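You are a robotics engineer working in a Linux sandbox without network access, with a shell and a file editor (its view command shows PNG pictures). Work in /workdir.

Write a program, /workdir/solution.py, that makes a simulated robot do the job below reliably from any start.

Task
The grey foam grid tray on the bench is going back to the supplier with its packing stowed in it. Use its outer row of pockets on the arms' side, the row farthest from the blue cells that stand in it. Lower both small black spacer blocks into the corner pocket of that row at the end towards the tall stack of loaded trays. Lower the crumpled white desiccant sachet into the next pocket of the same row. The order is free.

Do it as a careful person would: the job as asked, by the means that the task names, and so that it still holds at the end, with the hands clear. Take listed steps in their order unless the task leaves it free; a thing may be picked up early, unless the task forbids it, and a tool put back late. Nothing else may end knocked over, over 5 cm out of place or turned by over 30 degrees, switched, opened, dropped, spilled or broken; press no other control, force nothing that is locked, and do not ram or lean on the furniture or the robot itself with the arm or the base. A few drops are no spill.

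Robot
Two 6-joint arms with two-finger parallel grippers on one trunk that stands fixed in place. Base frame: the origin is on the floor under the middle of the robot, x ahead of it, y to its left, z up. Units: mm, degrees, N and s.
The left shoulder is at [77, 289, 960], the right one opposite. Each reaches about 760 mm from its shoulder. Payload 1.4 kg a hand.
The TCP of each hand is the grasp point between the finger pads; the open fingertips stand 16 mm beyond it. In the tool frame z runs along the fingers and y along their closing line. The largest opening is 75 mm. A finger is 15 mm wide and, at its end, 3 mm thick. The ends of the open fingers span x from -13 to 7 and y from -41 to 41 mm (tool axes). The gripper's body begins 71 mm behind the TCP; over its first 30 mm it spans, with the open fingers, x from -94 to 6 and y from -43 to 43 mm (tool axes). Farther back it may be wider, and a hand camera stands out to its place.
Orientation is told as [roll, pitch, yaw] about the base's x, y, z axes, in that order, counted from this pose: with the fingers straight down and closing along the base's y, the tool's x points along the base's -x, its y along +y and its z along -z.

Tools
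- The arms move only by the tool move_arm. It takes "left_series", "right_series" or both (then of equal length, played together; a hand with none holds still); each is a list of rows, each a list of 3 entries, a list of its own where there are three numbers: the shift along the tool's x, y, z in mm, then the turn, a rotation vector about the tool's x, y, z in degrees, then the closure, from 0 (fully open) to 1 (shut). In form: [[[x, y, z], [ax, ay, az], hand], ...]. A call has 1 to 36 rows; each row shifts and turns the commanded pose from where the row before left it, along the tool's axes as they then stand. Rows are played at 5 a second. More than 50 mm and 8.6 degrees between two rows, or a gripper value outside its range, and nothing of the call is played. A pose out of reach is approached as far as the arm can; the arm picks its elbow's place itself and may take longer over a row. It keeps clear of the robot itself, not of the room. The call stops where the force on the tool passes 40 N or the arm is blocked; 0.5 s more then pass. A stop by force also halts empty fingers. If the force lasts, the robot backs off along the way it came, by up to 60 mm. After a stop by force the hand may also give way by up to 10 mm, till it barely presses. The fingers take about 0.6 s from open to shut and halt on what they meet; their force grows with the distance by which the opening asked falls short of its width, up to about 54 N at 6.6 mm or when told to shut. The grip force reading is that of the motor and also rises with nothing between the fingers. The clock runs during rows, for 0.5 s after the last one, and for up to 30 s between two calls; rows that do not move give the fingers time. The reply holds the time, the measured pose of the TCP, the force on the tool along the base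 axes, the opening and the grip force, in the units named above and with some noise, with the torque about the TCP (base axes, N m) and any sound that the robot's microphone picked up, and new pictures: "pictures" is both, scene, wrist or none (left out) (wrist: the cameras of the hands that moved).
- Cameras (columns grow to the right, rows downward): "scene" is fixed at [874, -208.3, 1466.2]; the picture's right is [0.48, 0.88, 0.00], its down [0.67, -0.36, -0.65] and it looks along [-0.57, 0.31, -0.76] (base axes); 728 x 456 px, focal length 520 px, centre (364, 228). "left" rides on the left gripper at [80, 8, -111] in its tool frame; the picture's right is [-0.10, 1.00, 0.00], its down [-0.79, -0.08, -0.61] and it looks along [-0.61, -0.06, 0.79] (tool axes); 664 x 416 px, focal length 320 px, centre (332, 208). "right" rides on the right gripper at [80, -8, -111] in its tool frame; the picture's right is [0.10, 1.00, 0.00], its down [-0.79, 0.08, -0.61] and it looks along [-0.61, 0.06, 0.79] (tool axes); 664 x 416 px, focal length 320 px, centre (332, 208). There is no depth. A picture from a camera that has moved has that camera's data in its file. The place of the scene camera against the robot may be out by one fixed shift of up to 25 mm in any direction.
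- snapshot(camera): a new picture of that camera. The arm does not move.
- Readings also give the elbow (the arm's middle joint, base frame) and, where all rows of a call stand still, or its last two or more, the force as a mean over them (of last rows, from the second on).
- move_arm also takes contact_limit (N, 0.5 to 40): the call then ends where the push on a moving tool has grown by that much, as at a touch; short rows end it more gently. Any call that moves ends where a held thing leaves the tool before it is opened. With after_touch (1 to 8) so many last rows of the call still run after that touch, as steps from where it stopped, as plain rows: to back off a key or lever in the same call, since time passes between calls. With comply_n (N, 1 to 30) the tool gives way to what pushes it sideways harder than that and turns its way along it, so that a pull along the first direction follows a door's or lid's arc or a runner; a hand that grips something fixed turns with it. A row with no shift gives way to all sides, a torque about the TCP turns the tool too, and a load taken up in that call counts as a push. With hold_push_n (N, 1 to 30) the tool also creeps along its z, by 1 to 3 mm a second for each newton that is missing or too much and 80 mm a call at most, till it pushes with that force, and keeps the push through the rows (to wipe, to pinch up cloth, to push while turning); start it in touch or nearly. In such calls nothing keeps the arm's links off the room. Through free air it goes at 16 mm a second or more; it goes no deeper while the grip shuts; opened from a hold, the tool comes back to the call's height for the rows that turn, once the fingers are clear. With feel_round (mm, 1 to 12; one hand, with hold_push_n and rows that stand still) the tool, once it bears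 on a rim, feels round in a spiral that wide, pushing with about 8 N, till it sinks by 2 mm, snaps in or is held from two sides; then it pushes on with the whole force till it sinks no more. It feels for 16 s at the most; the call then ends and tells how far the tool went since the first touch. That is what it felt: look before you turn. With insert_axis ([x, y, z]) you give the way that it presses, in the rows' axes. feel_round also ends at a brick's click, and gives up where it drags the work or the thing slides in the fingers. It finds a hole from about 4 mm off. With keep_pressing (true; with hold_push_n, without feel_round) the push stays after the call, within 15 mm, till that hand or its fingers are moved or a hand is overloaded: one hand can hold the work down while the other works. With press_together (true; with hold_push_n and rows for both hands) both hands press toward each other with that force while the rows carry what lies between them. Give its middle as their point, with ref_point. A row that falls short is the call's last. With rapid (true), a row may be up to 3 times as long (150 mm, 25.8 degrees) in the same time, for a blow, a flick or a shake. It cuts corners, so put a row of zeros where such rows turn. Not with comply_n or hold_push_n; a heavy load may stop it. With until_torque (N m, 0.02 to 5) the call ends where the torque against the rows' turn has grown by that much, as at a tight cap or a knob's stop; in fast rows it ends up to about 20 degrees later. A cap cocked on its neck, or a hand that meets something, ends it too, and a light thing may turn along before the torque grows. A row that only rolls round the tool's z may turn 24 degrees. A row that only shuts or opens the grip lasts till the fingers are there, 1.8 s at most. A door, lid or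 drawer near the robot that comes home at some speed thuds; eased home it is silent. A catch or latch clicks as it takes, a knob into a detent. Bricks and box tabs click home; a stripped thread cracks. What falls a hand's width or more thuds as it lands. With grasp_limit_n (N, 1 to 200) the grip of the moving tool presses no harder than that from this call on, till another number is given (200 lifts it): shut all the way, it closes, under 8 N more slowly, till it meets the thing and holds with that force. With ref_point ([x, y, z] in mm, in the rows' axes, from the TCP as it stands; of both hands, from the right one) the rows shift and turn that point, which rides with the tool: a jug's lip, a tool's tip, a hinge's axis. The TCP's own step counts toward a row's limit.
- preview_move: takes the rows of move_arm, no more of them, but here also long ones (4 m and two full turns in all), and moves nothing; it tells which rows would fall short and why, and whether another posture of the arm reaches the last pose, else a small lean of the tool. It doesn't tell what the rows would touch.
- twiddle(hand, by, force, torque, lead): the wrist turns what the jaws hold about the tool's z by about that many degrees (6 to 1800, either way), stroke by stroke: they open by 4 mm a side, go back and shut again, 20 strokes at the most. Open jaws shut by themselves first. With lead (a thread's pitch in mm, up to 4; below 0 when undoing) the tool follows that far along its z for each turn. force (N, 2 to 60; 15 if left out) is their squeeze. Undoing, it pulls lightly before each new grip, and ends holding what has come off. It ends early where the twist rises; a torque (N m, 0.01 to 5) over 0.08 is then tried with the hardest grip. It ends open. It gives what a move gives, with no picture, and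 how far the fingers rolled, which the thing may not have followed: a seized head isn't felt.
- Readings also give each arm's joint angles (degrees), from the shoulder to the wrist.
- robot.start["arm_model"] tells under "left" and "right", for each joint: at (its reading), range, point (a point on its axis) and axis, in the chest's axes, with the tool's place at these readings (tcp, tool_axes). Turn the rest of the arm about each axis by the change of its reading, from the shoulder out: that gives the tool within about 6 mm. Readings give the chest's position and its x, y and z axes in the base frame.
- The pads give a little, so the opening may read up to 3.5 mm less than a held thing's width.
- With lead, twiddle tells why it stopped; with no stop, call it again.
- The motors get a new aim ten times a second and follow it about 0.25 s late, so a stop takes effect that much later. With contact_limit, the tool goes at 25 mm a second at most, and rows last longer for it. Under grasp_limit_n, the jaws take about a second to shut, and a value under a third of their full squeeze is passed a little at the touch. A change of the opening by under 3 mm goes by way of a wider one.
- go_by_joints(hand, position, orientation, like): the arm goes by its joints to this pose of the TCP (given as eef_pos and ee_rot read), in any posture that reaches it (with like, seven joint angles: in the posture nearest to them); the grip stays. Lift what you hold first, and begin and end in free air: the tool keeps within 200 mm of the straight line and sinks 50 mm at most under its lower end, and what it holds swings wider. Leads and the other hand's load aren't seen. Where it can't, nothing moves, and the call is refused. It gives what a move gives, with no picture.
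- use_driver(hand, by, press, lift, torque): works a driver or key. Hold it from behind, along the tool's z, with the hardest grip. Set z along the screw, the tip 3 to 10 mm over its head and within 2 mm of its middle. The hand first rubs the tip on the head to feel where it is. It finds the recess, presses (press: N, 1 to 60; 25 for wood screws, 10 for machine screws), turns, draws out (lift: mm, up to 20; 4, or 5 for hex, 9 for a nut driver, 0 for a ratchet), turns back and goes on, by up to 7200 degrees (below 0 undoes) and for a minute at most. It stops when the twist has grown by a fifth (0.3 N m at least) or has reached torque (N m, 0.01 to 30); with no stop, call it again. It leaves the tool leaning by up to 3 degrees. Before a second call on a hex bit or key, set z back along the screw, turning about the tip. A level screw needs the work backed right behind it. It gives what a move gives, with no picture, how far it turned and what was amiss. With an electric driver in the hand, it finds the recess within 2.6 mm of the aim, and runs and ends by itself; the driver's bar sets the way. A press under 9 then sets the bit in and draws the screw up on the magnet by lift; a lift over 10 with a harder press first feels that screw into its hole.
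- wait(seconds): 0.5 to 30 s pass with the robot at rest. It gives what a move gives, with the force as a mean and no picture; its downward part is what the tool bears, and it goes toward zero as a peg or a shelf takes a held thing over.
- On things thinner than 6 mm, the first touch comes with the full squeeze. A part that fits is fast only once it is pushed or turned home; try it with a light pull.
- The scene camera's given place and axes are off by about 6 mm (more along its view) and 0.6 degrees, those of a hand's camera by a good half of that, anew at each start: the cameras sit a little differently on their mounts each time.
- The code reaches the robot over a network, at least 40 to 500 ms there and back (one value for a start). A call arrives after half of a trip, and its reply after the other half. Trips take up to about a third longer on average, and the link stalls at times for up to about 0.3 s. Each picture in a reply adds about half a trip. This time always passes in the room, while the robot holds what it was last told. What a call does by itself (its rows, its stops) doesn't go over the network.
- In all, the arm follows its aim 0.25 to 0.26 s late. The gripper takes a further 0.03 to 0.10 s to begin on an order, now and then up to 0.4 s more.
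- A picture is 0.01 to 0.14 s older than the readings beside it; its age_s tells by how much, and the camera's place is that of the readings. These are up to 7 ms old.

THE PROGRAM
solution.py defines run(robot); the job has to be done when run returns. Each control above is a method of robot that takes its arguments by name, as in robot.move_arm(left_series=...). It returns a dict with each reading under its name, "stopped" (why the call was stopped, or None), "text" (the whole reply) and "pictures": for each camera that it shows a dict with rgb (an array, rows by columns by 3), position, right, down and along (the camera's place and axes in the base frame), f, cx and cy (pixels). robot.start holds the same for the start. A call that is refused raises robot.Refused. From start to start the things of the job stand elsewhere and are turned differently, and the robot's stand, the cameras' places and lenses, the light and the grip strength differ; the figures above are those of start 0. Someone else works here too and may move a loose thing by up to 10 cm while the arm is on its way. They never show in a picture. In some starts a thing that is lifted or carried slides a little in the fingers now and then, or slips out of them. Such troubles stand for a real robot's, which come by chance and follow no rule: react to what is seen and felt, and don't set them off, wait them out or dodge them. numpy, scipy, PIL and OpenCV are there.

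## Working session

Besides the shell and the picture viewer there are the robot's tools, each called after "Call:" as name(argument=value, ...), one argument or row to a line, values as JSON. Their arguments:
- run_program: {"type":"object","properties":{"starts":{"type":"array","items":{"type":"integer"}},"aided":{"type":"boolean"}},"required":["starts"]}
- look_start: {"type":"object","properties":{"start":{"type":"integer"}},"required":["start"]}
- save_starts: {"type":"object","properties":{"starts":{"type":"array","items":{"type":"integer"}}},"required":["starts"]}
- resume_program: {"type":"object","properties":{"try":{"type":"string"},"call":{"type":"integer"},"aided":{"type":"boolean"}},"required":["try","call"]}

Start 0 reads:
time: 0.0
left_eef_pos: [314.6, 112.5, 992.5]
left_ee_rot: [0.3, -0.2, -0.3]
left_ft_force: [-0.5, -1.1, -0.3]
left_moment: [-0.01, -0.02, 0.03]
left_opening: 75.0
left_gripper_force: 0.1
left_joint angles: [32.3, 17.9, 0.0, 80.9, 81.2, 90.4, 32.1]
left_elbow: [145.0, 246.2, 1211.0]
right_eef_pos: [310.0, -123.4, 993.1]
right_ee_rot: [0.8, -0.4, 0.0]
right_ft_force: [1.1, -0.1, 1.0]
right_moment: [0.04, -0.02, 0.0]
right_opening: 75.0
right_gripper_force: 0.1
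right_joint angles: [30.8, 15.0, 0.0, 84.5, 79.8, 89.5, 30.8]
right_elbow: [136.0, -255.2, 1215.0]
chest position: [0.1, -0.1, 959.9]
chest axes: [[1.0, -0.0002, 0.0], [0.0002, 1.0, 0.0], [0.0, 0.0, 1.0]]
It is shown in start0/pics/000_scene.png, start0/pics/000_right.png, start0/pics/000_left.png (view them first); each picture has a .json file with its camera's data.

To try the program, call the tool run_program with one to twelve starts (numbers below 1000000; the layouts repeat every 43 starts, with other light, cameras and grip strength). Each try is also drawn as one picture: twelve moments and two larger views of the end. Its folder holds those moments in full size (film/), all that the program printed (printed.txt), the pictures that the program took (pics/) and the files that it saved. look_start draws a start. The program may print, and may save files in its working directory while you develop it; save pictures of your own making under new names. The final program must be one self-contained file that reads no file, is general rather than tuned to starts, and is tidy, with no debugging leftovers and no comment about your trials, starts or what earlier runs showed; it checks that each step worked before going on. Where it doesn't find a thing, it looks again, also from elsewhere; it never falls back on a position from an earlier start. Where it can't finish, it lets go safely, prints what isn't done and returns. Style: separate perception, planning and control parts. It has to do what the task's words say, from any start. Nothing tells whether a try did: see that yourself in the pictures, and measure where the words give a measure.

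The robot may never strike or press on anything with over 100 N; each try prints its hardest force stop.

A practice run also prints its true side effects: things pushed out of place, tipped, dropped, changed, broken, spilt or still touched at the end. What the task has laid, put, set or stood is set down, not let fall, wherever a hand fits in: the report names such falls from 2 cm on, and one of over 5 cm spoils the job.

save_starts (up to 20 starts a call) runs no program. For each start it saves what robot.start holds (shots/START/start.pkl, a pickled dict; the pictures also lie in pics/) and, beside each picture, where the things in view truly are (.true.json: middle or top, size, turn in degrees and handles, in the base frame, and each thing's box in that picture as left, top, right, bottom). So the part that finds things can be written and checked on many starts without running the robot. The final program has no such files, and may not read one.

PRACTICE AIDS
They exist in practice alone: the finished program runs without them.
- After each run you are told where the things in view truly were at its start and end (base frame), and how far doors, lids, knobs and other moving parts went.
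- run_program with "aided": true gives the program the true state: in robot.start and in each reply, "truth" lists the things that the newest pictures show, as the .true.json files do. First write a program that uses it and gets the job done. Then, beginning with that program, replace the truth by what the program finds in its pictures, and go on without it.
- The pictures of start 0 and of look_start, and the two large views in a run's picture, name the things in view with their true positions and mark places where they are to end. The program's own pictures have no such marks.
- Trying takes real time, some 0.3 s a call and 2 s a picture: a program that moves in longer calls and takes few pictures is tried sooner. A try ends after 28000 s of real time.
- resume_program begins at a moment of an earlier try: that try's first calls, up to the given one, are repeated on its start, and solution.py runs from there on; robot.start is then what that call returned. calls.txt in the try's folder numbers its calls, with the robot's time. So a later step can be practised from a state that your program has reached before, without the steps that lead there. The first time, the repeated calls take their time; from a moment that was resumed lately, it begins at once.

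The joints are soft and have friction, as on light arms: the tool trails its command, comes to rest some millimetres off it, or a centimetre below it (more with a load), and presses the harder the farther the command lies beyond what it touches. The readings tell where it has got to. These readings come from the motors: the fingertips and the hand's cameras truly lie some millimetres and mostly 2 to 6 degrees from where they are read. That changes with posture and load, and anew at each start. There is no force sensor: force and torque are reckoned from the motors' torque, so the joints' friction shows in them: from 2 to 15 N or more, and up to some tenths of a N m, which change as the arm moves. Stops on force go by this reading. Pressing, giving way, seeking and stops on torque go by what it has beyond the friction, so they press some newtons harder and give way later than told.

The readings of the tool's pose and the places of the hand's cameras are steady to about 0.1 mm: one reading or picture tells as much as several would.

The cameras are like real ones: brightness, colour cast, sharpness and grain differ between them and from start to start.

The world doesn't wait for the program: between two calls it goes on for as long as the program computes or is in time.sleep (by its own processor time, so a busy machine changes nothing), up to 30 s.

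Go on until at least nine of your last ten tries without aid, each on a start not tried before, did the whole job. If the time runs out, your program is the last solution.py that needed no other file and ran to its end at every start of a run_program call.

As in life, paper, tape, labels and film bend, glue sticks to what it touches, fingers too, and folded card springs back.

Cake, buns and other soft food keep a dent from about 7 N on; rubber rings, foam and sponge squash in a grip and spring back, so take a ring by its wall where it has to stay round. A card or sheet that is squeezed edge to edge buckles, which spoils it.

```bash
cd /workdir; ls -laR . | head -50; cat start0/pics/*.json; nproc; free -g; python3 -V
```

```text
.:
total 16
drwxr-xr-x  4 agent agent 4096 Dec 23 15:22 .
drwxr-xr-x 22 root  root  4096 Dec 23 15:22 ..
drwxr-xr-x  2 agent agent 4096 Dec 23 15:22 pics
drwxr-xr-x  3 agent agent 4096 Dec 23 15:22 start0

./pics:
total 8
drwxr-xr-x 2 agent agent 4096 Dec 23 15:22 .
drwxr-xr-x 4 agent agent 4096 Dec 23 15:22 ..

./start0:
total 12
drwxr-xr-x 3 agent agent 4096 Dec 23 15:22 .
drwxr-xr-x 4 agent agent 4096 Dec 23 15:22 ..
drwxr-xr-x 2 agent agent 4096 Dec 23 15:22 pics

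./start0/pics:
total 1404
drwxr-xr-x 2 agent agent   4096 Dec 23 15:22 .
drwxr-xr-x 3 agent agent   4096 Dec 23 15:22 ..
-rw-r--r-- 1 agent agent    196 Jan  1  1970 000_left.json
-rw-r--r-- 1 agent agent 453323 Jan  1  1970 000_left.png
-rw-r--r-- 1 agent agent    195 Jan  1  1970 000_right.json
-rw-r--r-- 1 agent agent 388090 Jan  1  1970 000_right.png
-rw-r--r-- 1 agent agent    193 Jan  1  1970 000_scene.json
-rw-r--r-- 1 agent agent 569611 Jan  1  1970 000_scene.png
{"position": [233.5, 120.5, 1103.5], "right": [0.0992, 0.9951, 0.0046], "down": [0.7854, -0.0812, 0.6137], "along": [0.611, -0.0573, -0.7895], "f": 320.5, "cx": 332.0, "cy": 208.0, "age_s": 0.017}{"position": [228.8, -133.0, 1104.1], "right": [-0.1003, 0.9948, 0.0124], "down": [0.784, 0.0714, 0.6167], "along": [0.6128, 0.0717, -0.7871], "f": 320.5, "cx": 332.0, "cy": 208.0, "age_s": 0.05}{"position": [874.0, -208.3, 1466.2], "right": [0.4774, 0.8787, 0.0], "down": [0.6678, -0.3629, -0.6499], "along": [-0.571, 0.3103, -0.76], "f": 520.1, "cx": 364.0, "cy": 228.0, "age_s": 0.039}2
               total        used        free      shared  buff/cache   available
Mem:               3           0           3           0           0           3
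Swap:              0           0           0
Python 3.13.15
```

View /workdir/start0/pics/000_scene.png

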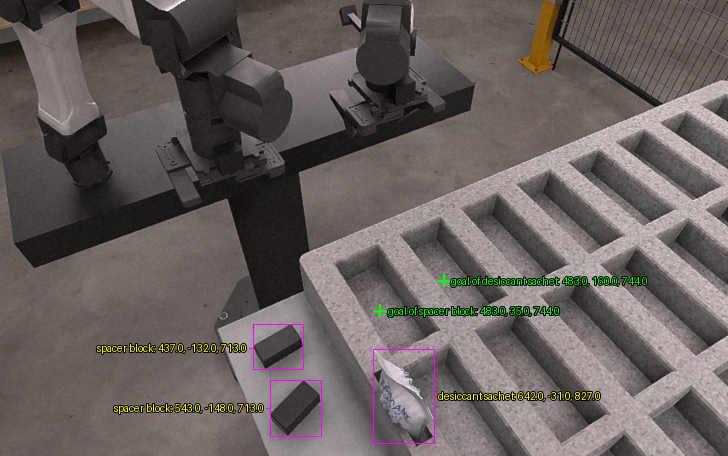

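View /workdir/start0/pics/000_right.png

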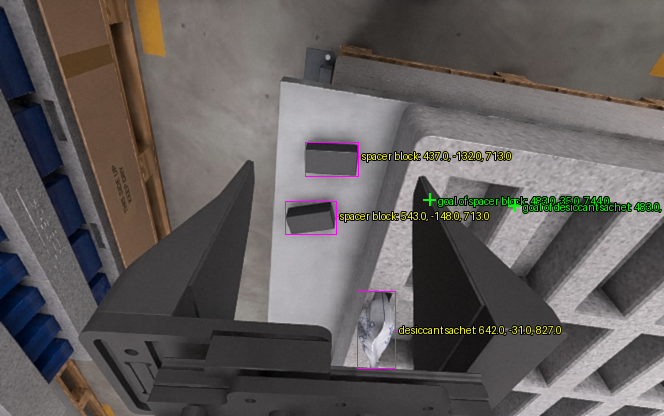

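View /workdir/start0/pics/000_left.png

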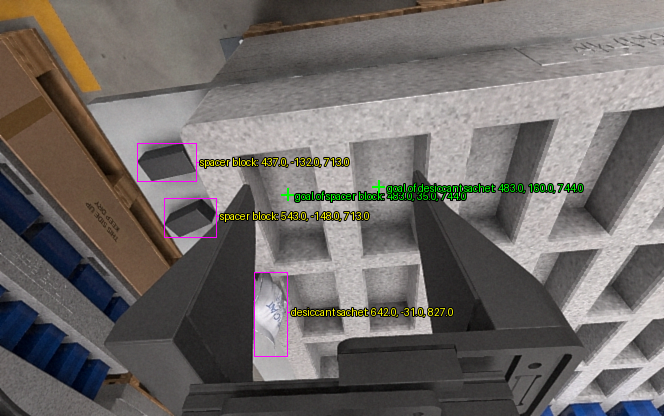

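Call:
save_starts(
  starts=[0,1,2,3,4,5,6,7,8,9,10,11,12,13,14,15,16,17,18,19],
)

```text
shots/0: start.pkl, pics/000_scene.true.json, pics/000_right.true.json, pics/000_left.true.json
shots/1: start.pkl, pics/000_scene.true.json, pics/000_right.true.json, pics/000_left.true.json
shots/2: start.pkl, pics/000_scene.true.json, pics/000_right.true.json, pics/000_left.true.json
shots/3: start.pkl, pics/000_scene.true.json, pics/000_right.true.json, pics/000_left.true.json
shots/4: start.pkl, pics/000_scene.true.json, pics/000_right.true.json, pics/000_left.true.json
shots/5: start.pkl, pics/000_scene.true.json, pics/000_right.true.json, pics/000_left.true.json
shots/6: start.pkl, pics/000_scene.true.json, pics/000_right.true.json, pics/000_left.true.json
shots/7: start.pkl, pics/000_scene.true.json, pics/000_right.true.json, pics/000_left.true.json
shots/8: start.pkl, pics/000_scene.true.json, pics/000_right.true.json, pics/000_left.true.json
shots/9: start.pkl, pics/000_scene.true.json, pics/000_right.true.json, pics/000_left.true.json
shots/10: start.pkl, pics/000_scene.true.json, pics/000_right.true.json, pics/000_left.true.json
shots/11: start.pkl, pics/000_scene.true.json, pics/000_right.true.json, pics/000_left.true.json
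shots/12: start.pkl, pics/000_scene.true.json, pics/000_right.true.json, pics/000_left.true.json
shots/13: start.pkl, pics/000_scene.true.json, pics/000_right.true.json, pics/000_left.true.json
shots/14: start.pkl, pics/000_scene.true.json, pics/000_right.true.json, pics/000_left.true.json
shots/15: start.pkl, pics/000_scene.true.json, pics/000_right.true.json, pics/000_left.true.json
shots/16: start.pkl, pics/000_scene.true.json, pics/000_right.true.json, pics/000_left.true.json
shots/17: start.pkl, pics/000_scene.true.json, pics/000_right.true.json, pics/000_left.true.json
shots/18: start.pkl, pics/000_scene.true.json, pics/000_right.true.json, pics/000_left.true.json
shots/19: start.pkl, pics/000_scene.true.json, pics/000_right.true.json, pics/000_left.true.json
```

Call:
look_start(
  start=1,
)

```text
time: 0.0
left_eef_pos: [263.0, 75.9, 1018.8]
left_ee_rot: [0.2, -0.4, -0.2]
left_ft_force: [-0.3, 0.7, -0.3]
left_moment: [0.03, 0.0, -0.01]
left_opening: 75.0
left_gripper_force: 0.1
left_joint angles: [42.4, 14.1, 0.0, 79.7, 86.0, 90.4, 42.2]
left_elbow: [122.1, 243.1, 1216.0]
right_eef_pos: [291.5, -162.0, 992.9]
right_ee_rot: [0.5, -0.2, 0.0]
right_ft_force: [0.3, -0.1, 0.4]
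right_moment: [-0.01, -0.01, 0.02]
right_opening: 75.0
right_gripper_force: 0.0
right_joint angles: [26.4, 7.5, 0.0, 93.6, 78.5, 89.7, 26.4]
right_elbow: [109.1, -275.9, 1222.0]
chest position: [0.1, -0.1, 960.0]
chest axes: [[1.0, -0.0002, 0.0], [0.0002, 1.0, 0.0], [0.0, 0.0, 1.0]]
pictures: runs/002_start1/pics/000_scene.png, runs/002_start1/pics/000_right.png, runs/002_start1/pics/000_left.png
```

Call:
save_starts(
  starts=[20,21,22,23,24,25,26,27,28,29],
)

```text
shots/20: start.pkl, pics/000_scene.true.json, pics/000_right.true.json, pics/000_left.true.json
shots/21: start.pkl, pics/000_scene.true.json, pics/000_right.true.json, pics/000_left.true.json
shots/22: start.pkl, pics/000_scene.true.json, pics/000_right.true.json, pics/000_left.true.json
shots/23: start.pkl, pics/000_scene.true.json, pics/000_right.true.json, pics/000_left.true.json
shots/24: start.pkl, pics/000_scene.true.json, pics/000_right.true.json, pics/000_left.true.json
shots/25: start.pkl, pics/000_scene.true.json, pics/000_right.true.json, pics/000_left.true.json
shots/26: start.pkl, pics/000_scene.true.json, pics/000_right.true.json, pics/000_left.true.json
shots/27: start.pkl, pics/000_scene.true.json, pics/000_right.true.json, pics/000_left.true.json
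shots/28: start.pkl, pics/000_scene.true.json, pics/000_right.true.json, pics/000_left.true.json
shots/29: start.pkl, pics/000_scene.true.json, pics/000_right.true.json, pics/000_left.true.json
```

```bash
cd /workdir; ls shots/0 shots/0/pics; cat shots/0/pics/*.true.json; python3 -c "
import pickle
s=pickle.load(open('shots/0/start.pkl','rb'))
for k,v in s.items():
    if k=='pictures':
        for c,p in v.items(): print(c,{a:(b if a!='rgb' else b.shape) for a,b in p.items()})
    else: print(k,':',v)
"; pip list 2>/dev/null
```

```text
shots/0:
pics
start.pkl

shots/0/pics:
000_left.json
000_left.png
000_left.true.json
000_right.json
000_right.png
000_right.true.json
000_scene.json
000_scene.png
000_scene.true.json
{"time_s": 0.0, "things": [{"name": "spacer block", "centre": [437.0, -132.0, 713.0], "size": [35.0, 70.0, 27.0], "yaw": -174.0, "tilt": 0, "foot_top_z": [700.0, 727.0], "box": [137, 143, 196, 181]}, {"name": "front row eighth pocket", "top": [483.0, 35.0, 744.0], "size": [76.0, 178.0], "yaw": -90.0}, {"name": "spacer block", "centre": [543.0, -148.0, 713.0], "size": [35.0, 70.0, 27.0], "yaw": -160.0, "tilt": 0, "foot_top_z": [700.0, 727.0], "box": [164, 198, 216, 237]}, {"name": "desiccant sachet", "centre": [642.0, -31.0, 827.0], "size": [50.0, 114.0, 95.0], "yaw": -90.0, "tilt": 0, "foot_top_z": [779.0, 874.0], "box": [254, 272, 287, 356]}, {"name": "front row seventh pocket", "top": [483.0, 160.0, 744.0], "size": [76.0, 178.0], "yaw": -90.0}]}{"time_s": 0.0, "things": [{"name": "spacer block", "centre": [437.0, -132.0, 713.0], "size": [35.0, 70.0, 27.0], "yaw": -174.0, "tilt": 0, "foot_top_z": [700.0, 727.0], "box": [305, 142, 358, 176]}, {"name": "front row eighth pocket", "top": [483.0, 35.0, 744.0], "size": [76.0, 178.0], "yaw": -90.0}, {"name": "spacer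 block", "centre": [543.0, -148.0, 713.0], "size": [35.0, 70.0, 27.0], "yaw": -160.0, "tilt": 0, "foot_top_z": [700.0, 727.0], "box": [285, 201, 336, 234]}, {"name": "desiccant sachet", "centre": [642.0, -31.0, 827.0], "size": [50.0, 114.0, 95.0], "yaw": -90.0, "tilt": 0, "foot_top_z": [779.0, 874.0], "box": [357, 291, 395, 368]}, {"name": "front row seventh pocket", "top": [483.0, 160.0, 744.0], "size": [76.0, 178.0], "yaw": -90.0}]}{"time_s": 0.0, "things": [{"name": "spacer block", "centre": [437.0, -132.0, 713.0], "size": [35.0, 70.0, 27.0], "yaw": -174.0, "tilt": 0, "foot_top_z": [700.0, 727.0], "box": [253, 324, 303, 369]}, {"name": "front row eighth pocket", "top": [483.0, 35.0, 744.0], "size": [76.0, 178.0], "yaw": -90.0}, {"name": "spacer block", "centre": [543.0, -148.0, 713.0], "size": [35.0, 70.0, 27.0], "yaw": -160.0, "tilt": 0, "foot_top_z": [700.0, 727.0], "box": [270, 380, 321, 436]}, {"name": "desiccant sachet", "centre": [642.0, -31.0, 827.0], "size": [50.0, 114.0, 95.0], "yaw": -90.0, "tilt": 0, "foot_top_z": [779.0, 874.0], "box": [373, 349, 434, 443]}, {"name": "front row seventh pocket", "top": [483.0, 160.0, 744.0], "size": [76.0, 178.0], "yaw": -90.0}]}stopped : None
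text : time: 0.0
left_eef_pos: [314.6, 112.5, 992.5]
left_ee_rot: [0.3, -0.2, -0.3]
left_ft_force: [-0.5, -1.1, -0.3]
left_moment: [-0.01, -0.02, 0.03]
left_opening: 75.0
left_gripper_force: 0.1
left_joint angles: [32.3, 17.9, 0.0, 80.9, 81.2, 90.4, 32.1]
left_elbow: [145.0, 246.2, 1211.0]
right_eef_pos: [310.0, -123.4, 993.1]
right_ee_rot: [0.8, -0.4, 0.0]
right_ft_force: [1.1, -0.1, 1.0]
right_moment: [0.04, -0.02, 0.0]
right_opening: 75.0
right_gripper_force: 0.1
right_joint angles: [30.8, 15.0, 0.0, 84.5, 79.8, 89.5, 30.8]
right_elbow: [136.0, -255.2, 1215.0]
chest position: [0.1, -0.1, 959.9]
chest axes: [[1.0, -0.0002, 0.0], [0.0002, 1.0, 0.0], [0.0, 0.0, 1.0]]
time : 0.0
left_eef_pos : [314.6, 112.5, 992.5]
left_ee_rot : [0.3, -0.2, -0.3]
left_ft_force : [-0.5, -1.1, -0.3]
left_moment : [-0.01, -0.02, 0.03]
left_opening : 75.0
left_gripper_force : 0.1
left_joint angles : [32.3, 17.9, 0.0, 80.9, 81.2, 90.4, 32.1]
left_elbow : [145.0, 246.2, 1211.0]
right_eef_pos : [310.0, -123.4, 993.1]
right_ee_rot : [0.8, -0.4, 0.0]
right_ft_force : [1.1, -0.1, 1.0]
right_moment : [0.04, -0.02, 0.0]
right_opening : 75.0
right_gripper_force : 0.1
right_joint angles : [30.8, 15.0, 0.0, 84.5, 79.8, 89.5, 30.8]
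right_elbow : [136.0, -255.2, 1215.0]
chest position : [0.1, -0.1, 959.9]
chest axes : [[1.0, -0.0002, 0.0], [0.0002, 1.0, 0.0], [0.0, 0.0, 1.0]]
scene {'position': array([ 874. , -208.3, 1466.2]), 'right': array([0.4774, 0.8787, 0.    ]), 'down': array([ 0.6678, -0.3629, -0.6499]), 'along': array([-0.571 ,  0.3103, -0.76  ]), 'f': 520.1, 'cx': 364.0, 'cy': 228.0, 'age_s': 0.039, 'rgb': (456, 728, 3)}
right {'position': array([ 228.8, -133. , 1104.1]), 'right': array([-0.1003,  0.9948,  0.0124]), 'down': array([0.784 , 0.0714, 0.6167]), 'along': array([ 0.6128,  0.0717, -0.7871]), 'f': 320.5, 'cx': 332.0, 'cy': 208.0, 'age_s': 0.05, 'rgb': (416, 664, 3)}
left {'position': array([ 233.5,  120.5, 1103.5]), 'right': array([0.0992, 0.9951, 0.0046]), 'down': array([ 0.7854, -0.0812,  0.6137]), 'along': array([ 0.611 , -0.0573, -0.7895]), 'f': 320.5, 'cx': 332.0, 'cy': 208.0, 'age_s': 0.017, 'rgb': (416, 664, 3)}
arm_model : {'left': {'at': [32.32, 17.88, 0.0, 80.9, 81.17, 90.37, 32.08], 'range': [[-148.0, 173.0], [-88.0, 118.0], [0.0, 0.0], [2.0, 175.0], [-88.0, 88.0], [2.0, 178.0], [-118.0, 118.0]], 'point': [[60.0, 300.0, -40.9], [76.9, 289.3, 0.0], [76.9, 289.3, 0.0], [145.4, 245.9, 251.3], [357.7, 111.6, 273.2], [391.2, 90.4, 199.2], [357.9, 111.7, 163.9]], 'axis': [[0.0, 0.0, -1.0], [0.5347, 0.845, 0.0], [0.0, 0.0, 0.0], [0.5347, 0.845, 0.0], [0.5347, 0.845, 0.0], [0.845, -0.5347, 0.0009], [-0.0042, -0.005, 1.0]], 'slides': [False, False, False, False, False, False, False], 'tcp': [314.5, 112.6, 32.7], 'tool_axes': [[-1.0, 0.0043, -0.0042], [0.0042, 1.0, 0.005], [0.0042, 0.005, -1.0]]}, 'right': {'at': [30.78, 15.03, 0.0, 84.46, 79.79, 89.53, 30.76], 'range': [[-148.0, 173.0], [-88.0, 118.0], [0.0, 0.0], [2.0, 175.0], [-88.0, 88.0], [2.0, 178.0], [-118.0, 118.0]], 'point':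 [[60.0, -300.0, -40.9], [77.2, -289.7, 0.0], [77.2, -289.7, 0.0], [136.0, -254.7, 255.0], [352.1, -126.0, 273.7], [386.8, -105.3, 200.2], [353.1, -125.1, 164.4]], 'axis': [[0.0, 0.0, 1.0], [-0.5117, 0.8591, 0.0], [0.0, 0.0, 0.0], [-0.5117, 0.8591, 0.0], [-0.5117, 0.8591, 0.0], [-0.8591, -0.5117, -0.0125], [0.0066, 0.0134, -0.9999]], 'slides': [False, False, False, False, False, False, False], 'tcp': [310.0, -123.3, 33.2], 'tool_axes': [[-1.0, -0.0004, -0.0066], [-0.0004, 0.9999, 0.0134], [0.0066, 0.0134, -0.9999]]}}
```

View /workdir/runs/002_start1/pics/000_scene.png

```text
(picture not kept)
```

```bash
cd /workdir; cat > tab.py <<'E'
import json,pickle,sys,glob,numpy as np
for i in sorted(int(p.split('/')[1]) for p in glob.glob('shots/*')):
    s=pickle.load(open(f'shots/{i}/start.pkl','rb'))
    th={}
    for c in ['scene','left','right']:
        for t in json.load(open(f'shots/{i}/pics/000_{c}.true.json'))['things']:
            th[(t['name'],tuple(t.get('centre',t.get('top'))))]=t
    print(i,'L',s['left_eef_pos'],'R',s['right_eef_pos'],'cam',s['pictures']['scene']['position'],s['pictures']['scene']['f'],s['pictures']['right']['f'], 'chest',s['chest position'])
    for k,t in sorted(th.items()):
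        print('    ',k,t['size'],t['yaw'],t.get('tilt'),t.get('foot_top_z'))
E
python3 tab.py
cat > sheet.py <<'E'
import pickle,sys,numpy as np,cv2
cam=sys.argv[1]; ids=[int(a) for a in sys.argv[3:]]
ims=[]
for i in ids:
    s=pickle.load(open(f'shots/{i}/start.pkl','rb'))
    im=s['pictures'][cam]['rgb'][:,:,::-1].copy()
    cv2.putText(im,str(i),(5,25),0,0.9,(0,255,255),2); ims.append(im)
while len(ims)%3: ims.append(ims[0]*0)
cv2.imwrite(sys.argv[2],np.vstack([np.hstack(ims[i:i+3]) for i in range(0,len(ims),3)]))
E
mkdir -p v; python3 sheet.py scene v/s1.png 0 1 2 3 4 5 6 7 8;  python3 sheet.py right v/r1.png 0 1 2 3 4 5 6 7 8; python3 sheet.py left v/l1.png 0 1 2 3 4 5 6 7 8
```

```text
0 L [314.6, 112.5, 992.5] R [310.0, -123.4, 993.1] cam [ 874.  -208.3 1466.2] 520.1 320.5 chest [0.1, -0.1, 959.9]
     ('desiccant sachet', (642.0, -31.0, 827.0)) [50.0, 114.0, 95.0] -90.0 0 [779.0, 874.0]
     ('front row eighth pocket', (483.0, 35.0, 744.0)) [76.0, 178.0] -90.0 None None
     ('front row seventh pocket', (483.0, 160.0, 744.0)) [76.0, 178.0] -90.0 None None
     ('spacer block', (437.0, -132.0, 713.0)) [35.0, 70.0, 27.0] -174.0 0 [700.0, 727.0]
     ('spacer block', (543.0, -148.0, 713.0)) [35.0, 70.0, 27.0] -160.0 0 [700.0, 727.0]
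1 L [263.0, 75.9, 1018.8] R [291.5, -162.0, 992.9] cam [ 884.4 -444.1 1467.5] 462.8 320.5 chest [0.1, -0.1, 960.0]
     ('desiccant sachet', (763.0, -103.0, 827.0)) [50.0, 114.0, 95.0] -90.0 0 [779.0, 874.0]
     ('front row eighth pocket', (604.0, -37.0, 744.0)) [76.0, 178.0] -90.0 None None
     ('front row seventh pocket', (604.0, 88.0, 744.0)) [76.0, 178.0] -90.0 None None
     ('spacer block', (625.0, -170.0, 713.0)) [35.0, 70.0, 27.0] 107.0 0 [700.0, 727.0]
     ('spacer block', (717.0, -183.0, 713.0)) [35.0, 70.0, 27.0] 54.0 0 [700.0, 727.0]
2 L [296.1, 151.8, 992.4] R [302.0, -139.8, 992.1] cam [ 970.2 -237.9 1419.2] 485.7 320.5 chest [0.1, -0.1, 960.1]
     ('desiccant sachet', (675.0, -53.0, 827.0)) [50.0, 114.0, 95.0] -90.0 0 [779.0, 874.0]
     ('front row eighth pocket', (516.0, 13.0, 744.0)) [76.0, 178.0] -90.0 None None
     ('front row seventh pocket', (516.0, 138.0, 744.0)) [76.0, 178.0] -90.0 None None
     ('spacer block', (523.0, -108.0, 713.0)) [35.0, 70.0, 27.0] 85.0 0 [700.0, 727.0]
     ('spacer block', (628.0, -123.0, 713.0)) [35.0, 70.0, 27.0] -101.0 0 [700.0, 727.0]
3 L [311.8, 113.5, 993.0] R [261.0, -466.2, 991.1] cam [1003.7  201.3 1471.6] 621.6 320.5 chest [0.1, 0.1, 960.1]
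     ('desiccant sachet', (737.0, -53.0, 827.0)) [50.0, 114.0, 95.0] -90.0 0 [779.0, 874.0]
     ('front row eighth pocket', (578.0, 13.0, 744.0)) [76.0, 178.0] -90.0 None None
     ('front row seventh pocket', (578.0, 138.0, 744.0)) [76.0, 178.0] -90.0 None None
     ('spacer block', (452.0, -130.0, 713.0)) [35.0, 70.0, 27.0] -125.0 0 [700.0, 727.0]
     ('spacer block', (601.0, -128.0, 713.0)) [35.0, 70.0, 27.0] 50.0 0 [700.0, 727.0]
4 L [340.1, 247.1, 992.3] R [266.2, -73.2, 1027.4] cam [ 959.9 -244.8 1337.1] 551.6 320.5 chest [0.2, 0.0, 960.0]
     ('desiccant sachet', (592.0, 48.0, 827.0)) [50.0, 114.0, 95.0] -90.0 0 [779.0, 874.0]
     ('front row eighth pocket', (433.0, 114.0, 744.0)) [76.0, 178.0] -90.0 None None
     ('front row seventh pocket', (433.0, 239.0, 744.0)) [76.0, 178.0] -90.0 None None
     ('spacer block', (342.0, -137.0, 713.0)) [35.0, 70.0, 27.0] -122.0 0 [700.0, 727.0]
     ('spacer block', (501.0, -64.0, 713.0)) [35.0, 70.0, 27.0] -132.0 0 [700.0, 727.0]
5 L [258.5, 83.3, 992.6] R [291.5, -160.7, 1012.9] cam [ 679.9 -434.3 1478.1] 513.7 320.5 chest [0.0, 0.1, 960.1]
     ('desiccant sachet', (751.0, -53.0, 827.0)) [50.0, 114.0, 95.0] -90.0 0 [779.0, 874.0]
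     ('front row eighth pocket', (592.0, 13.0, 744.0)) [76.0, 178.0] -90.0 None None
     ('front row seventh pocket', (592.0, 138.0, 744.0)) [76.0, 178.0] -90.0 None None
     ('spacer block', (556.0, -132.0, 713.0)) [35.0, 70.0, 27.0] 129.0 0 [700.0, 727.0]
     ('spacer block', (649.0, -140.0, 713.0)) [35.0, 70.0, 27.0] -90.0 0 [700.0, 727.0]
6 L [345.0, 234.6, 991.8] R [293.4, -417.0, 989.5] cam [1048.5 -130.1 1529. ] 597.6 320.5 chest [-0.1, 0.2, 960.0]
     ('desiccant sachet', (692.0, 107.0, 827.0)) [50.0, 114.0, 95.0] -90.0 0 [779.0, 874.0]
     ('front row eighth pocket', (533.0, 174.0, 744.0)) [76.0, 178.0] -90.0 None None
     ('front row seventh pocket', (533.0, 298.0, 744.0)) [76.0, 178.0] -90.0 None None
     ('spacer block', (435.0, -110.0, 713.0)) [35.0, 70.0, 27.0] 112.0 0 [700.0, 727.0]
     ('spacer block', (594.0, -54.0, 713.0)) [35.0, 70.0, 27.0] 28.0 0 [700.0, 727.0]
7 L [249.4, 107.6, 1032.2] R [309.8, -120.8, 992.6] cam [ 800.4  213.4 1546.4] 583.0 320.5 chest [0.0, 0.0, 960.2]
     ('desiccant sachet', (667.0, -53.0, 827.0)) [50.0, 114.0, 95.0] -90.0 0 [779.0, 874.0]
     ('front row eighth pocket', (508.0, 13.0, 744.0)) [76.0, 178.0] -90.0 None None
     ('front row seventh pocket', (508.0, 138.0, 744.0)) [76.0, 178.0] -90.0 None None
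     ('spacer block', (354.0, -141.0, 713.0)) [35.0, 70.0, 27.0] 99.0 0 [700.0, 727.0]
     ('spacer block', (572.0, -132.0, 713.0)) [35.0, 70.0, 27.0] 111.0 0 [700.0, 727.0]
8 L [307.5, 251.1, 992.7] R [270.7, -24.2, 992.5] cam [ 741.7 -203.  1538.9] 486.5 320.5 chest [0.1, 0.1, 960.1]
     ('desiccant sachet', (642.0, 151.0, 827.0)) [50.0, 114.0, 95.0] -90.0 0 [779.0, 874.0]
     ('front row eighth pocket', (483.0, 217.0, 744.0)) [76.0, 178.0] -90.0 None None
     ('front row seventh pocket', (483.0, 342.0, 744.0)) [76.0, 178.0] -90.0 None None
     ('spacer block', (409.0, -6.0, 713.0)) [35.0, 70.0, 27.0] 81.0 0 [700.0, 727.0]
     ('spacer block', (606.0, 12.0, 713.0)) [35.0, 70.0, 27.0] 98.0 0 [700.0, 727.0]
9 L [309.4, 122.7, 992.5] R [261.2, -466.1, 990.1] cam [1155.9 -289.8 1440. ] 626.4 320.5 chest [0.0, -0.2, 959.9]
     ('desiccant sachet', (743.0, -53.0, 827.0)) [50.0, 114.0, 95.0] -90.0 0 [779.0, 874.0]
     ('front row eighth pocket', (584.0, 13.0, 744.0)) [76.0, 178.0] -90.0 None None
     ('front row seventh pocket', (584.0, 138.0, 744.0)) [76.0, 178.0] -90.0 None None
     ('spacer block', (480.0, -133.0, 713.0)) [35.0, 70.0, 27.0] -126.0 0 [700.0, 727.0]
     ('spacer block', (560.0, -127.0, 713.0)) [35.0, 70.0, 27.0] 165.0 0 [700.0, 727.0]
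10 L [333.5, 211.1, 992.5] R [273.1, -447.4, 991.1] cam [1051.9 -225.5 1444.9] 626.4 320.5 chest [0.1, 0.1, 960.0]
     ('desiccant sachet', (642.0, -2.0, 827.0)) [50.0, 114.0, 95.0] -90.0 0 [779.0, 874.0]
     ('front row eighth pocket', (483.0, 64.0, 744.0)) [76.0, 178.0] -90.0 None None
     ('front row seventh pocket', (483.0, 189.0, 744.0)) [76.0, 178.0] -90.0 None None
     ('spacer block', (437.0, -77.0, 713.0)) [35.0, 70.0, 27.0] 46.0 0 [700.0, 727.0]
     ('spacer block', (546.0, -123.0, 713.0)) [35.0, 70.0, 27.0] 168.0 0 [700.0, 727.0]
11 L [284.1, 174.9, 992.6] R [310.8, -118.2, 992.2] cam [ 977.7 -222.7 1463.4] 506.5 320.5 chest [-0.0, -0.0, 960.0]
     ('desiccant sachet', (765.0, -3.0, 827.0)) [50.0, 114.0, 95.0] -90.0 0 [779.0, 874.0]
     ('front row eighth pocket', (606.0, 63.0, 744.0)) [76.0, 178.0] -90.0 None None
     ('front row seventh pocket', (606.0, 188.0, 744.0)) [76.0, 178.0] -90.0 None None
     ('spacer block', (438.0, -73.0, 713.0)) [35.0, 70.0, 27.0] 111.0 0 [700.0, 727.0]
     ('spacer block', (647.0, -80.0, 713.0)) [35.0, 70.0, 27.0] 83.0 0 [700.0, 727.0]
12 L [300.4, 256.2, 992.0] R [263.2, -66.8, 1018.9] cam [1040.1 -165.8 1309.5] 577.7 320.5 chest [-0.1, 0.0, 960.0]
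     ('desiccant sachet', (642.0, 92.0, 827.0)) [50.0, 114.0, 95.0] -90.0 0 [779.0, 874.0]
     ('front row eighth pocket', (483.0, 159.0, 744.0)) [76.0, 178.0] -90.0 None None
     ('front row seventh pocket', (483.0, 283.0, 744.0)) [76.0, 178.0] -90.0 None None
     ('spacer block', (407.0, -67.0, 713.0)) [35.0, 70.0, 27.0] -25.0 0 [700.0, 727.0]
     ('spacer block', (544.0, -29.0, 713.0)) [35.0, 70.0, 27.0] -173.0 0 [700.0, 727.0]
13 L [310.5, 123.7, 992.6] R [259.5, -463.8, 1024.7] cam [1166.2 -415.9 1458.8] 621.4 320.5 chest [0.1, 0.2, 959.9]
     ('desiccant sachet', (777.0, -53.0, 827.0)) [50.0, 114.0, 95.0] -90.0 0 [779.0, 874.0]
     ('front row eighth pocket', (618.0, 13.0, 744.0)) [76.0, 178.0] -90.0 None None
     ('front row seventh pocket', (618.0, 138.0, 744.0)) [76.0, 178.0] -90.0 None None
     ('spacer block', (515.0, -133.0, 713.0)) [35.0, 70.0, 27.0] 47.0 0 [700.0, 727.0]
     ('spacer block', (705.0, -128.0, 713.0)) [35.0, 70.0, 27.0] 61.0 0 [700.0, 727.0]
14 L [321.6, 228.8, 992.1] R [291.5, -420.9, 988.6] cam [ 897.2 -468.2 1496.6] 626.4 320.5 chest [0.2, -0.0, 959.9]
     ('desiccant sachet', (642.0, 69.0, 827.0)) [50.0, 114.0, 95.0] -90.0 0 [779.0, 874.0]
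     ('front row eighth pocket', (483.0, 136.0, 744.0)) [76.0, 178.0] -90.0 None None
     ('front row seventh pocket', (483.0, 260.0, 744.0)) [76.0, 178.0] -90.0 None None
     ('spacer block', (483.0, -91.0, 713.0)) [35.0, 70.0, 27.0] -94.0 0 [700.0, 727.0]
     ('spacer block', (502.0, 6.0, 713.0)) [35.0, 70.0, 27.0] -71.0 0 [700.0, 727.0]
15 L [321.2, 227.4, 992.3] R [289.5, -419.2, 988.8] cam [1080.7 -182.2 1415.3] 597.5 320.5 chest [-0.0, 0.1, 960.0]
     ('desiccant sachet', (642.0, 69.0, 827.0)) [50.0, 114.0, 95.0] -90.0 0 [779.0, 874.0]
     ('front row eighth pocket', (483.0, 135.0, 744.0)) [76.0, 178.0] -90.0 None None
     ('front row seventh pocket', (483.0, 260.0, 744.0)) [76.0, 178.0] -90.0 None None
     ('spacer block', (417.0, -76.0, 713.0)) [35.0, 70.0, 27.0] 122.0 0 [700.0, 727.0]
     ('spacer block', (590.0, -3.0, 713.0)) [35.0, 70.0, 27.0] -84.0 0 [700.0, 727.0]
16 L [284.9, 175.5, 1013.7] R [272.6, -446.3, 988.9] cam [ 932.   450.1 1889.4] 626.4 320.5 chest [-0.0, -0.0, 960.0]
     ('desiccant sachet', (692.0, 9.0, 827.0)) [50.0, 114.0, 95.0] -90.0 0 [779.0, 874.0]
     ('front row eighth pocket', (533.0, 76.0, 744.0)) [76.0, 178.0] -90.0 None None
     ('front row seventh pocket', (533.0, 200.0, 744.0)) [76.0, 178.0] -90.0 None None
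     ('spacer block', (521.0, -119.0, 713.0)) [35.0, 70.0, 27.0] 121.0 0 [700.0, 727.0]
     ('spacer block', (635.0, -103.0, 713.0)) [35.0, 70.0, 27.0] -161.0 0 [700.0, 727.0]
17 L [273.5, 192.9, 1024.7] R [263.7, -70.3, 1015.5] cam [ 786.8  585.  1278.2] 626.4 320.5 chest [-0.1, -0.1, 960.1]
     ('desiccant sachet', (592.0, 55.0, 827.0)) [50.0, 114.0, 95.0] -90.0 0 [779.0, 874.0]
     ('front row eighth pocket', (433.0, 121.0, 744.0)) [76.0, 178.0] -90.0 None None
     ('front row seventh pocket', (433.0, 246.0, 744.0)) [76.0, 178.0] -90.0 None None
     ('spacer block', (372.0, -131.0, 713.0)) [35.0, 70.0, 27.0] -116.0 0 [700.0, 727.0]
     ('spacer block', (474.0, -155.0, 713.0)) [35.0, 70.0, 27.0] -119.0 0 [700.0, 727.0]
18 L [285.9, 171.6, 992.3] R [287.2, -428.2, 989.2] cam [ 530.6  599.5 1386.7] 626.4 320.5 chest [-0.1, 0.0, 959.7]
     ('desiccant sachet', (642.0, 56.0, 827.0)) [50.0, 114.0, 95.0] -90.0 0 [779.0, 874.0]
     ('front row eighth pocket', (483.0, 123.0, 744.0)) [76.0, 178.0] -90.0 None None
     ('front row seventh pocket', (483.0, 247.0, 744.0)) [76.0, 178.0] -90.0 None None
     ('spacer block', (423.0, -82.0, 713.0)) [35.0, 70.0, 27.0] -164.0 0 [700.0, 727.0]
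     ('spacer block', (499.0, -84.0, 713.0)) [35.0, 70.0, 27.0] -8.0 0 [700.0, 727.0]
19 L [282.9, 175.1, 991.9] R [290.2, -417.7, 988.7] cam [ 876.4  330.5 1532.8] 626.4 320.5 chest [0.0, 0.1, 960.1]
     ('desiccant sachet', (642.0, 96.0, 827.0)) [50.0, 114.0, 95.0] -90.0 0 [779.0, 874.0]
     ('front row eighth pocket', (483.0, 162.0, 744.0)) [76.0, 178.0] -90.0 None None
     ('front row seventh pocket', (483.0, 287.0, 744.0)) [76.0, 178.0] -90.0 None None
     ('spacer block', (443.0, -132.0, 713.0)) [35.0, 70.0, 27.0] -175.0 0 [700.0, 727.0]
     ('spacer block', (584.0, -69.0, 713.0)) [35.0, 70.0, 27.0] 48.0 0 [700.0, 727.0]
20 L [263.4, 69.5, 993.4] R [332.9, -211.6, 992.6] cam [1038.  -375.8 1344.4] 478.4 320.5 chest [0.2, -0.1, 960.1]
     ('desiccant sachet', (723.0, -103.0, 827.0)) [50.0, 114.0, 95.0] -90.0 0 [779.0, 874.0]
     ('front row eighth pocket', (564.0, -37.0, 744.0)) [76.0, 178.0] -90.0 None None
     ('front row seventh pocket', (564.0, 88.0, 744.0)) [76.0, 178.0] -90.0 None None
     ('spacer block', (525.0, -168.0, 713.0)) [35.0, 70.0, 27.0] 101.0 0 [700.0, 727.0]
     ('spacer block', (690.0, -169.0, 713.0)) [35.0, 70.0, 27.0] 63.0 0 [700.0, 727.0]
21 L [282.7, 173.6, 991.7] R [264.0, -71.3, 992.7] cam [ 895.8 -177.7 1432.9] 583.4 320.5 chest [-0.1, 0.1, 960.1]
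     ('desiccant sachet', (592.0, 58.0, 827.0)) [50.0, 114.0, 95.0] -90.0 0 [779.0, 874.0]
     ('front row eighth pocket', (433.0, 125.0, 744.0)) [76.0, 178.0] -90.0 None None
     ('front row seventh pocket', (433.0, 249.0, 744.0)) [76.0, 178.0] -90.0 None None
     ('spacer block', (333.0, -103.0, 713.0)) [35.0, 70.0, 27.0] -106.0 0 [700.0, 727.0]
     ('spacer block', (411.0, -103.0, 713.0)) [35.0, 70.0, 27.0] -12.0 0 [700.0, 727.0]
22 L [259.6, 86.9, 1020.7] R [261.3, -465.7, 990.3] cam [1089.7 -501.1 1342.3] 626.4 320.5 chest [0.2, 0.1, 960.1]
     ('desiccant sachet', (691.0, -53.0, 827.0)) [50.0, 114.0, 95.0] -90.0 0 [779.0, 874.0]
     ('front row eighth pocket', (532.0, 13.0, 744.0)) [76.0, 178.0] -90.0 None None
     ('front row seventh pocket', (532.0, 138.0, 744.0)) [76.0, 178.0] -90.0 None None
     ('spacer block', (471.0, -123.0, 713.0)) [35.0, 70.0, 27.0] -1.0 0 [700.0, 727.0]
     ('spacer block', (566.0, -127.0, 713.0)) [35.0, 70.0, 27.0] -135.0 0 [700.0, 727.0]
23 L [285.9, 175.8, 992.6] R [277.1, -442.3, 1027.4] cam [ 814.9  263.7 1602.9] 570.5 320.5 chest [0.0, -0.1, 959.9]
     ('desiccant sachet', (692.0, 34.0, 827.0)) [50.0, 114.0, 95.0] -90.0 0 [779.0, 874.0]
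     ('front row eighth pocket', (533.0, 100.0, 744.0)) [76.0, 178.0] -90.0 None None
     ('front row seventh pocket', (533.0, 225.0, 744.0)) [76.0, 178.0] -90.0 None None
     ('spacer block', (451.0, -191.0, 713.0)) [35.0, 70.0, 27.0] -86.0 0 [700.0, 727.0]
     ('spacer block', (554.0, -90.0, 713.0)) [35.0, 70.0, 27.0] 112.0 0 [700.0, 727.0]
24 L [249.6, 109.0, 1030.8] R [308.0, -129.0, 992.7] cam [ 835.3 -236.5 1438.4] 506.1 320.5 chest [0.1, 0.2, 959.9]
     ('desiccant sachet', (612.0, -3.0, 827.0)) [50.0, 114.0, 95.0] -90.0 0 [779.0, 874.0]
     ('front row eighth pocket', (453.0, 63.0, 744.0)) [76.0, 178.0] -90.0 None None
     ('front row seventh pocket', (453.0, 188.0, 744.0)) [76.0, 178.0] -90.0 None None
     ('spacer block', (416.0, -83.0, 713.0)) [35.0, 70.0, 27.0] 17.0 0 [700.0, 727.0]
     ('spacer block', (558.0, -80.0, 713.0)) [35.0, 70.0, 27.0] -84.0 0 [700.0, 727.0]
25 L [291.5, 263.8, 991.8] R [273.2, 8.5, 992.4] cam [ -71.4  653.9 1307.9] 626.4 320.5 chest [-0.0, 0.0, 960.0]
     ('desiccant sachet', (592.0, 173.0, 827.0)) [50.0, 114.0, 95.0] -90.0 0 [779.0, 874.0]
     ('front row eighth pocket', (433.0, 239.0, 744.0)) [76.0, 178.0] -90.0 None None
     ('front row seventh pocket', (433.0, 364.0, 744.0)) [76.0, 178.0] -90.0 None None
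     ('spacer block', (368.0, -57.0, 713.0)) [35.0, 70.0, 27.0] -56.0 0 [700.0, 727.0]
     ('spacer block', (463.0, -41.0, 713.0)) [35.0, 70.0, 27.0] 126.0 0 [700.0, 727.0]
26 L [263.6, 66.5, 992.8] R [304.3, -133.8, 992.3] cam [1006.1 -384.4 1356.2] 538.1 320.5 chest [-0.0, -0.0, 959.9]
     ('desiccant sachet', (751.0, -103.0, 827.0)) [50.0, 114.0, 95.0] -90.0 0 [779.0, 874.0]
     ('front row eighth pocket', (592.0, -37.0, 744.0)) [76.0, 178.0] -90.0 None None
     ('front row seventh pocket', (592.0, 88.0, 744.0)) [76.0, 178.0] -90.0 None None
     ('spacer block', (447.0, -178.0, 713.0)) [35.0, 70.0, 27.0] -32.0 0 [700.0, 727.0]
     ('spacer block', (573.0, -181.0, 713.0)) [35.0, 70.0, 27.0] -119.0 0 [700.0, 727.0]
27 L [306.1, 128.6, 992.7] R [247.6, -479.7, 990.5] cam [1210.7 -735.3 1724.8] 626.4 320.5 chest [0.1, 0.0, 959.9]
     ('desiccant sachet', (763.0, -103.0, 827.0)) [50.0, 114.0, 95.0] -90.0 0 [779.0, 874.0]
     ('front row eighth pocket', (604.0, -37.0, 744.0)) [76.0, 178.0] -90.0 None None
     ('front row seventh pocket', (604.0, 88.0, 744.0)) [76.0, 178.0] -90.0 None None
     ('spacer block', (559.0, -168.0, 713.0)) [35.0, 70.0, 27.0] 99.0 0 [700.0, 727.0]
     ('spacer block', (675.0, -172.0, 713.0)) [35.0, 70.0, 27.0] 88.0 0 [700.0, 727.0]
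28 L [285.0, 170.2, 992.2] R [309.7, -124.5, 993.0] cam [ 806.3 -246.1 1489.1] 540.0 320.5 chest [0.0, -0.1, 960.1]
     ('desiccant sachet', (690.0, -3.0, 827.0)) [50.0, 114.0, 95.0] -90.0 0 [779.0, 874.0]
     ('front row eighth pocket', (531.0, 63.0, 744.0)) [76.0, 178.0] -90.0 None None
     ('front row seventh pocket', (531.0, 188.0, 744.0)) [76.0, 178.0] -90.0 None None
     ('spacer block', (479.0, -67.0, 713.0)) [35.0, 70.0, 27.0] 78.0 0 [700.0, 727.0]
     ('spacer block', (588.0, -90.0, 713.0)) [35.0, 70.0, 27.0] -90.0 0 [700.0, 727.0]
29 L [283.3, 177.9, 992.2] R [261.8, -79.2, 992.1] cam [ 729.9  416.3 1463.9] 626.4 320.5 chest [0.1, -0.0, 960.0]
     ('desiccant sachet', (592.0, 42.0, 827.0)) [50.0, 114.0, 95.0] -90.0 0 [779.0, 874.0]
     ('front row eighth pocket', (433.0, 108.0, 744.0)) [76.0, 178.0] -90.0 None None
     ('front row seventh pocket', (433.0, 233.0, 744.0)) [76.0, 178.0] -90.0 None None
     ('spacer block', (333.0, -36.0, 713.0)) [35.0, 70.0, 27.0] 126.0 0 [700.0, 727.0]
     ('spacer block', (489.0, -97.0, 713.0)) [35.0, 70.0, 27.0] 89.0 0 [700.0, 727.0]
```

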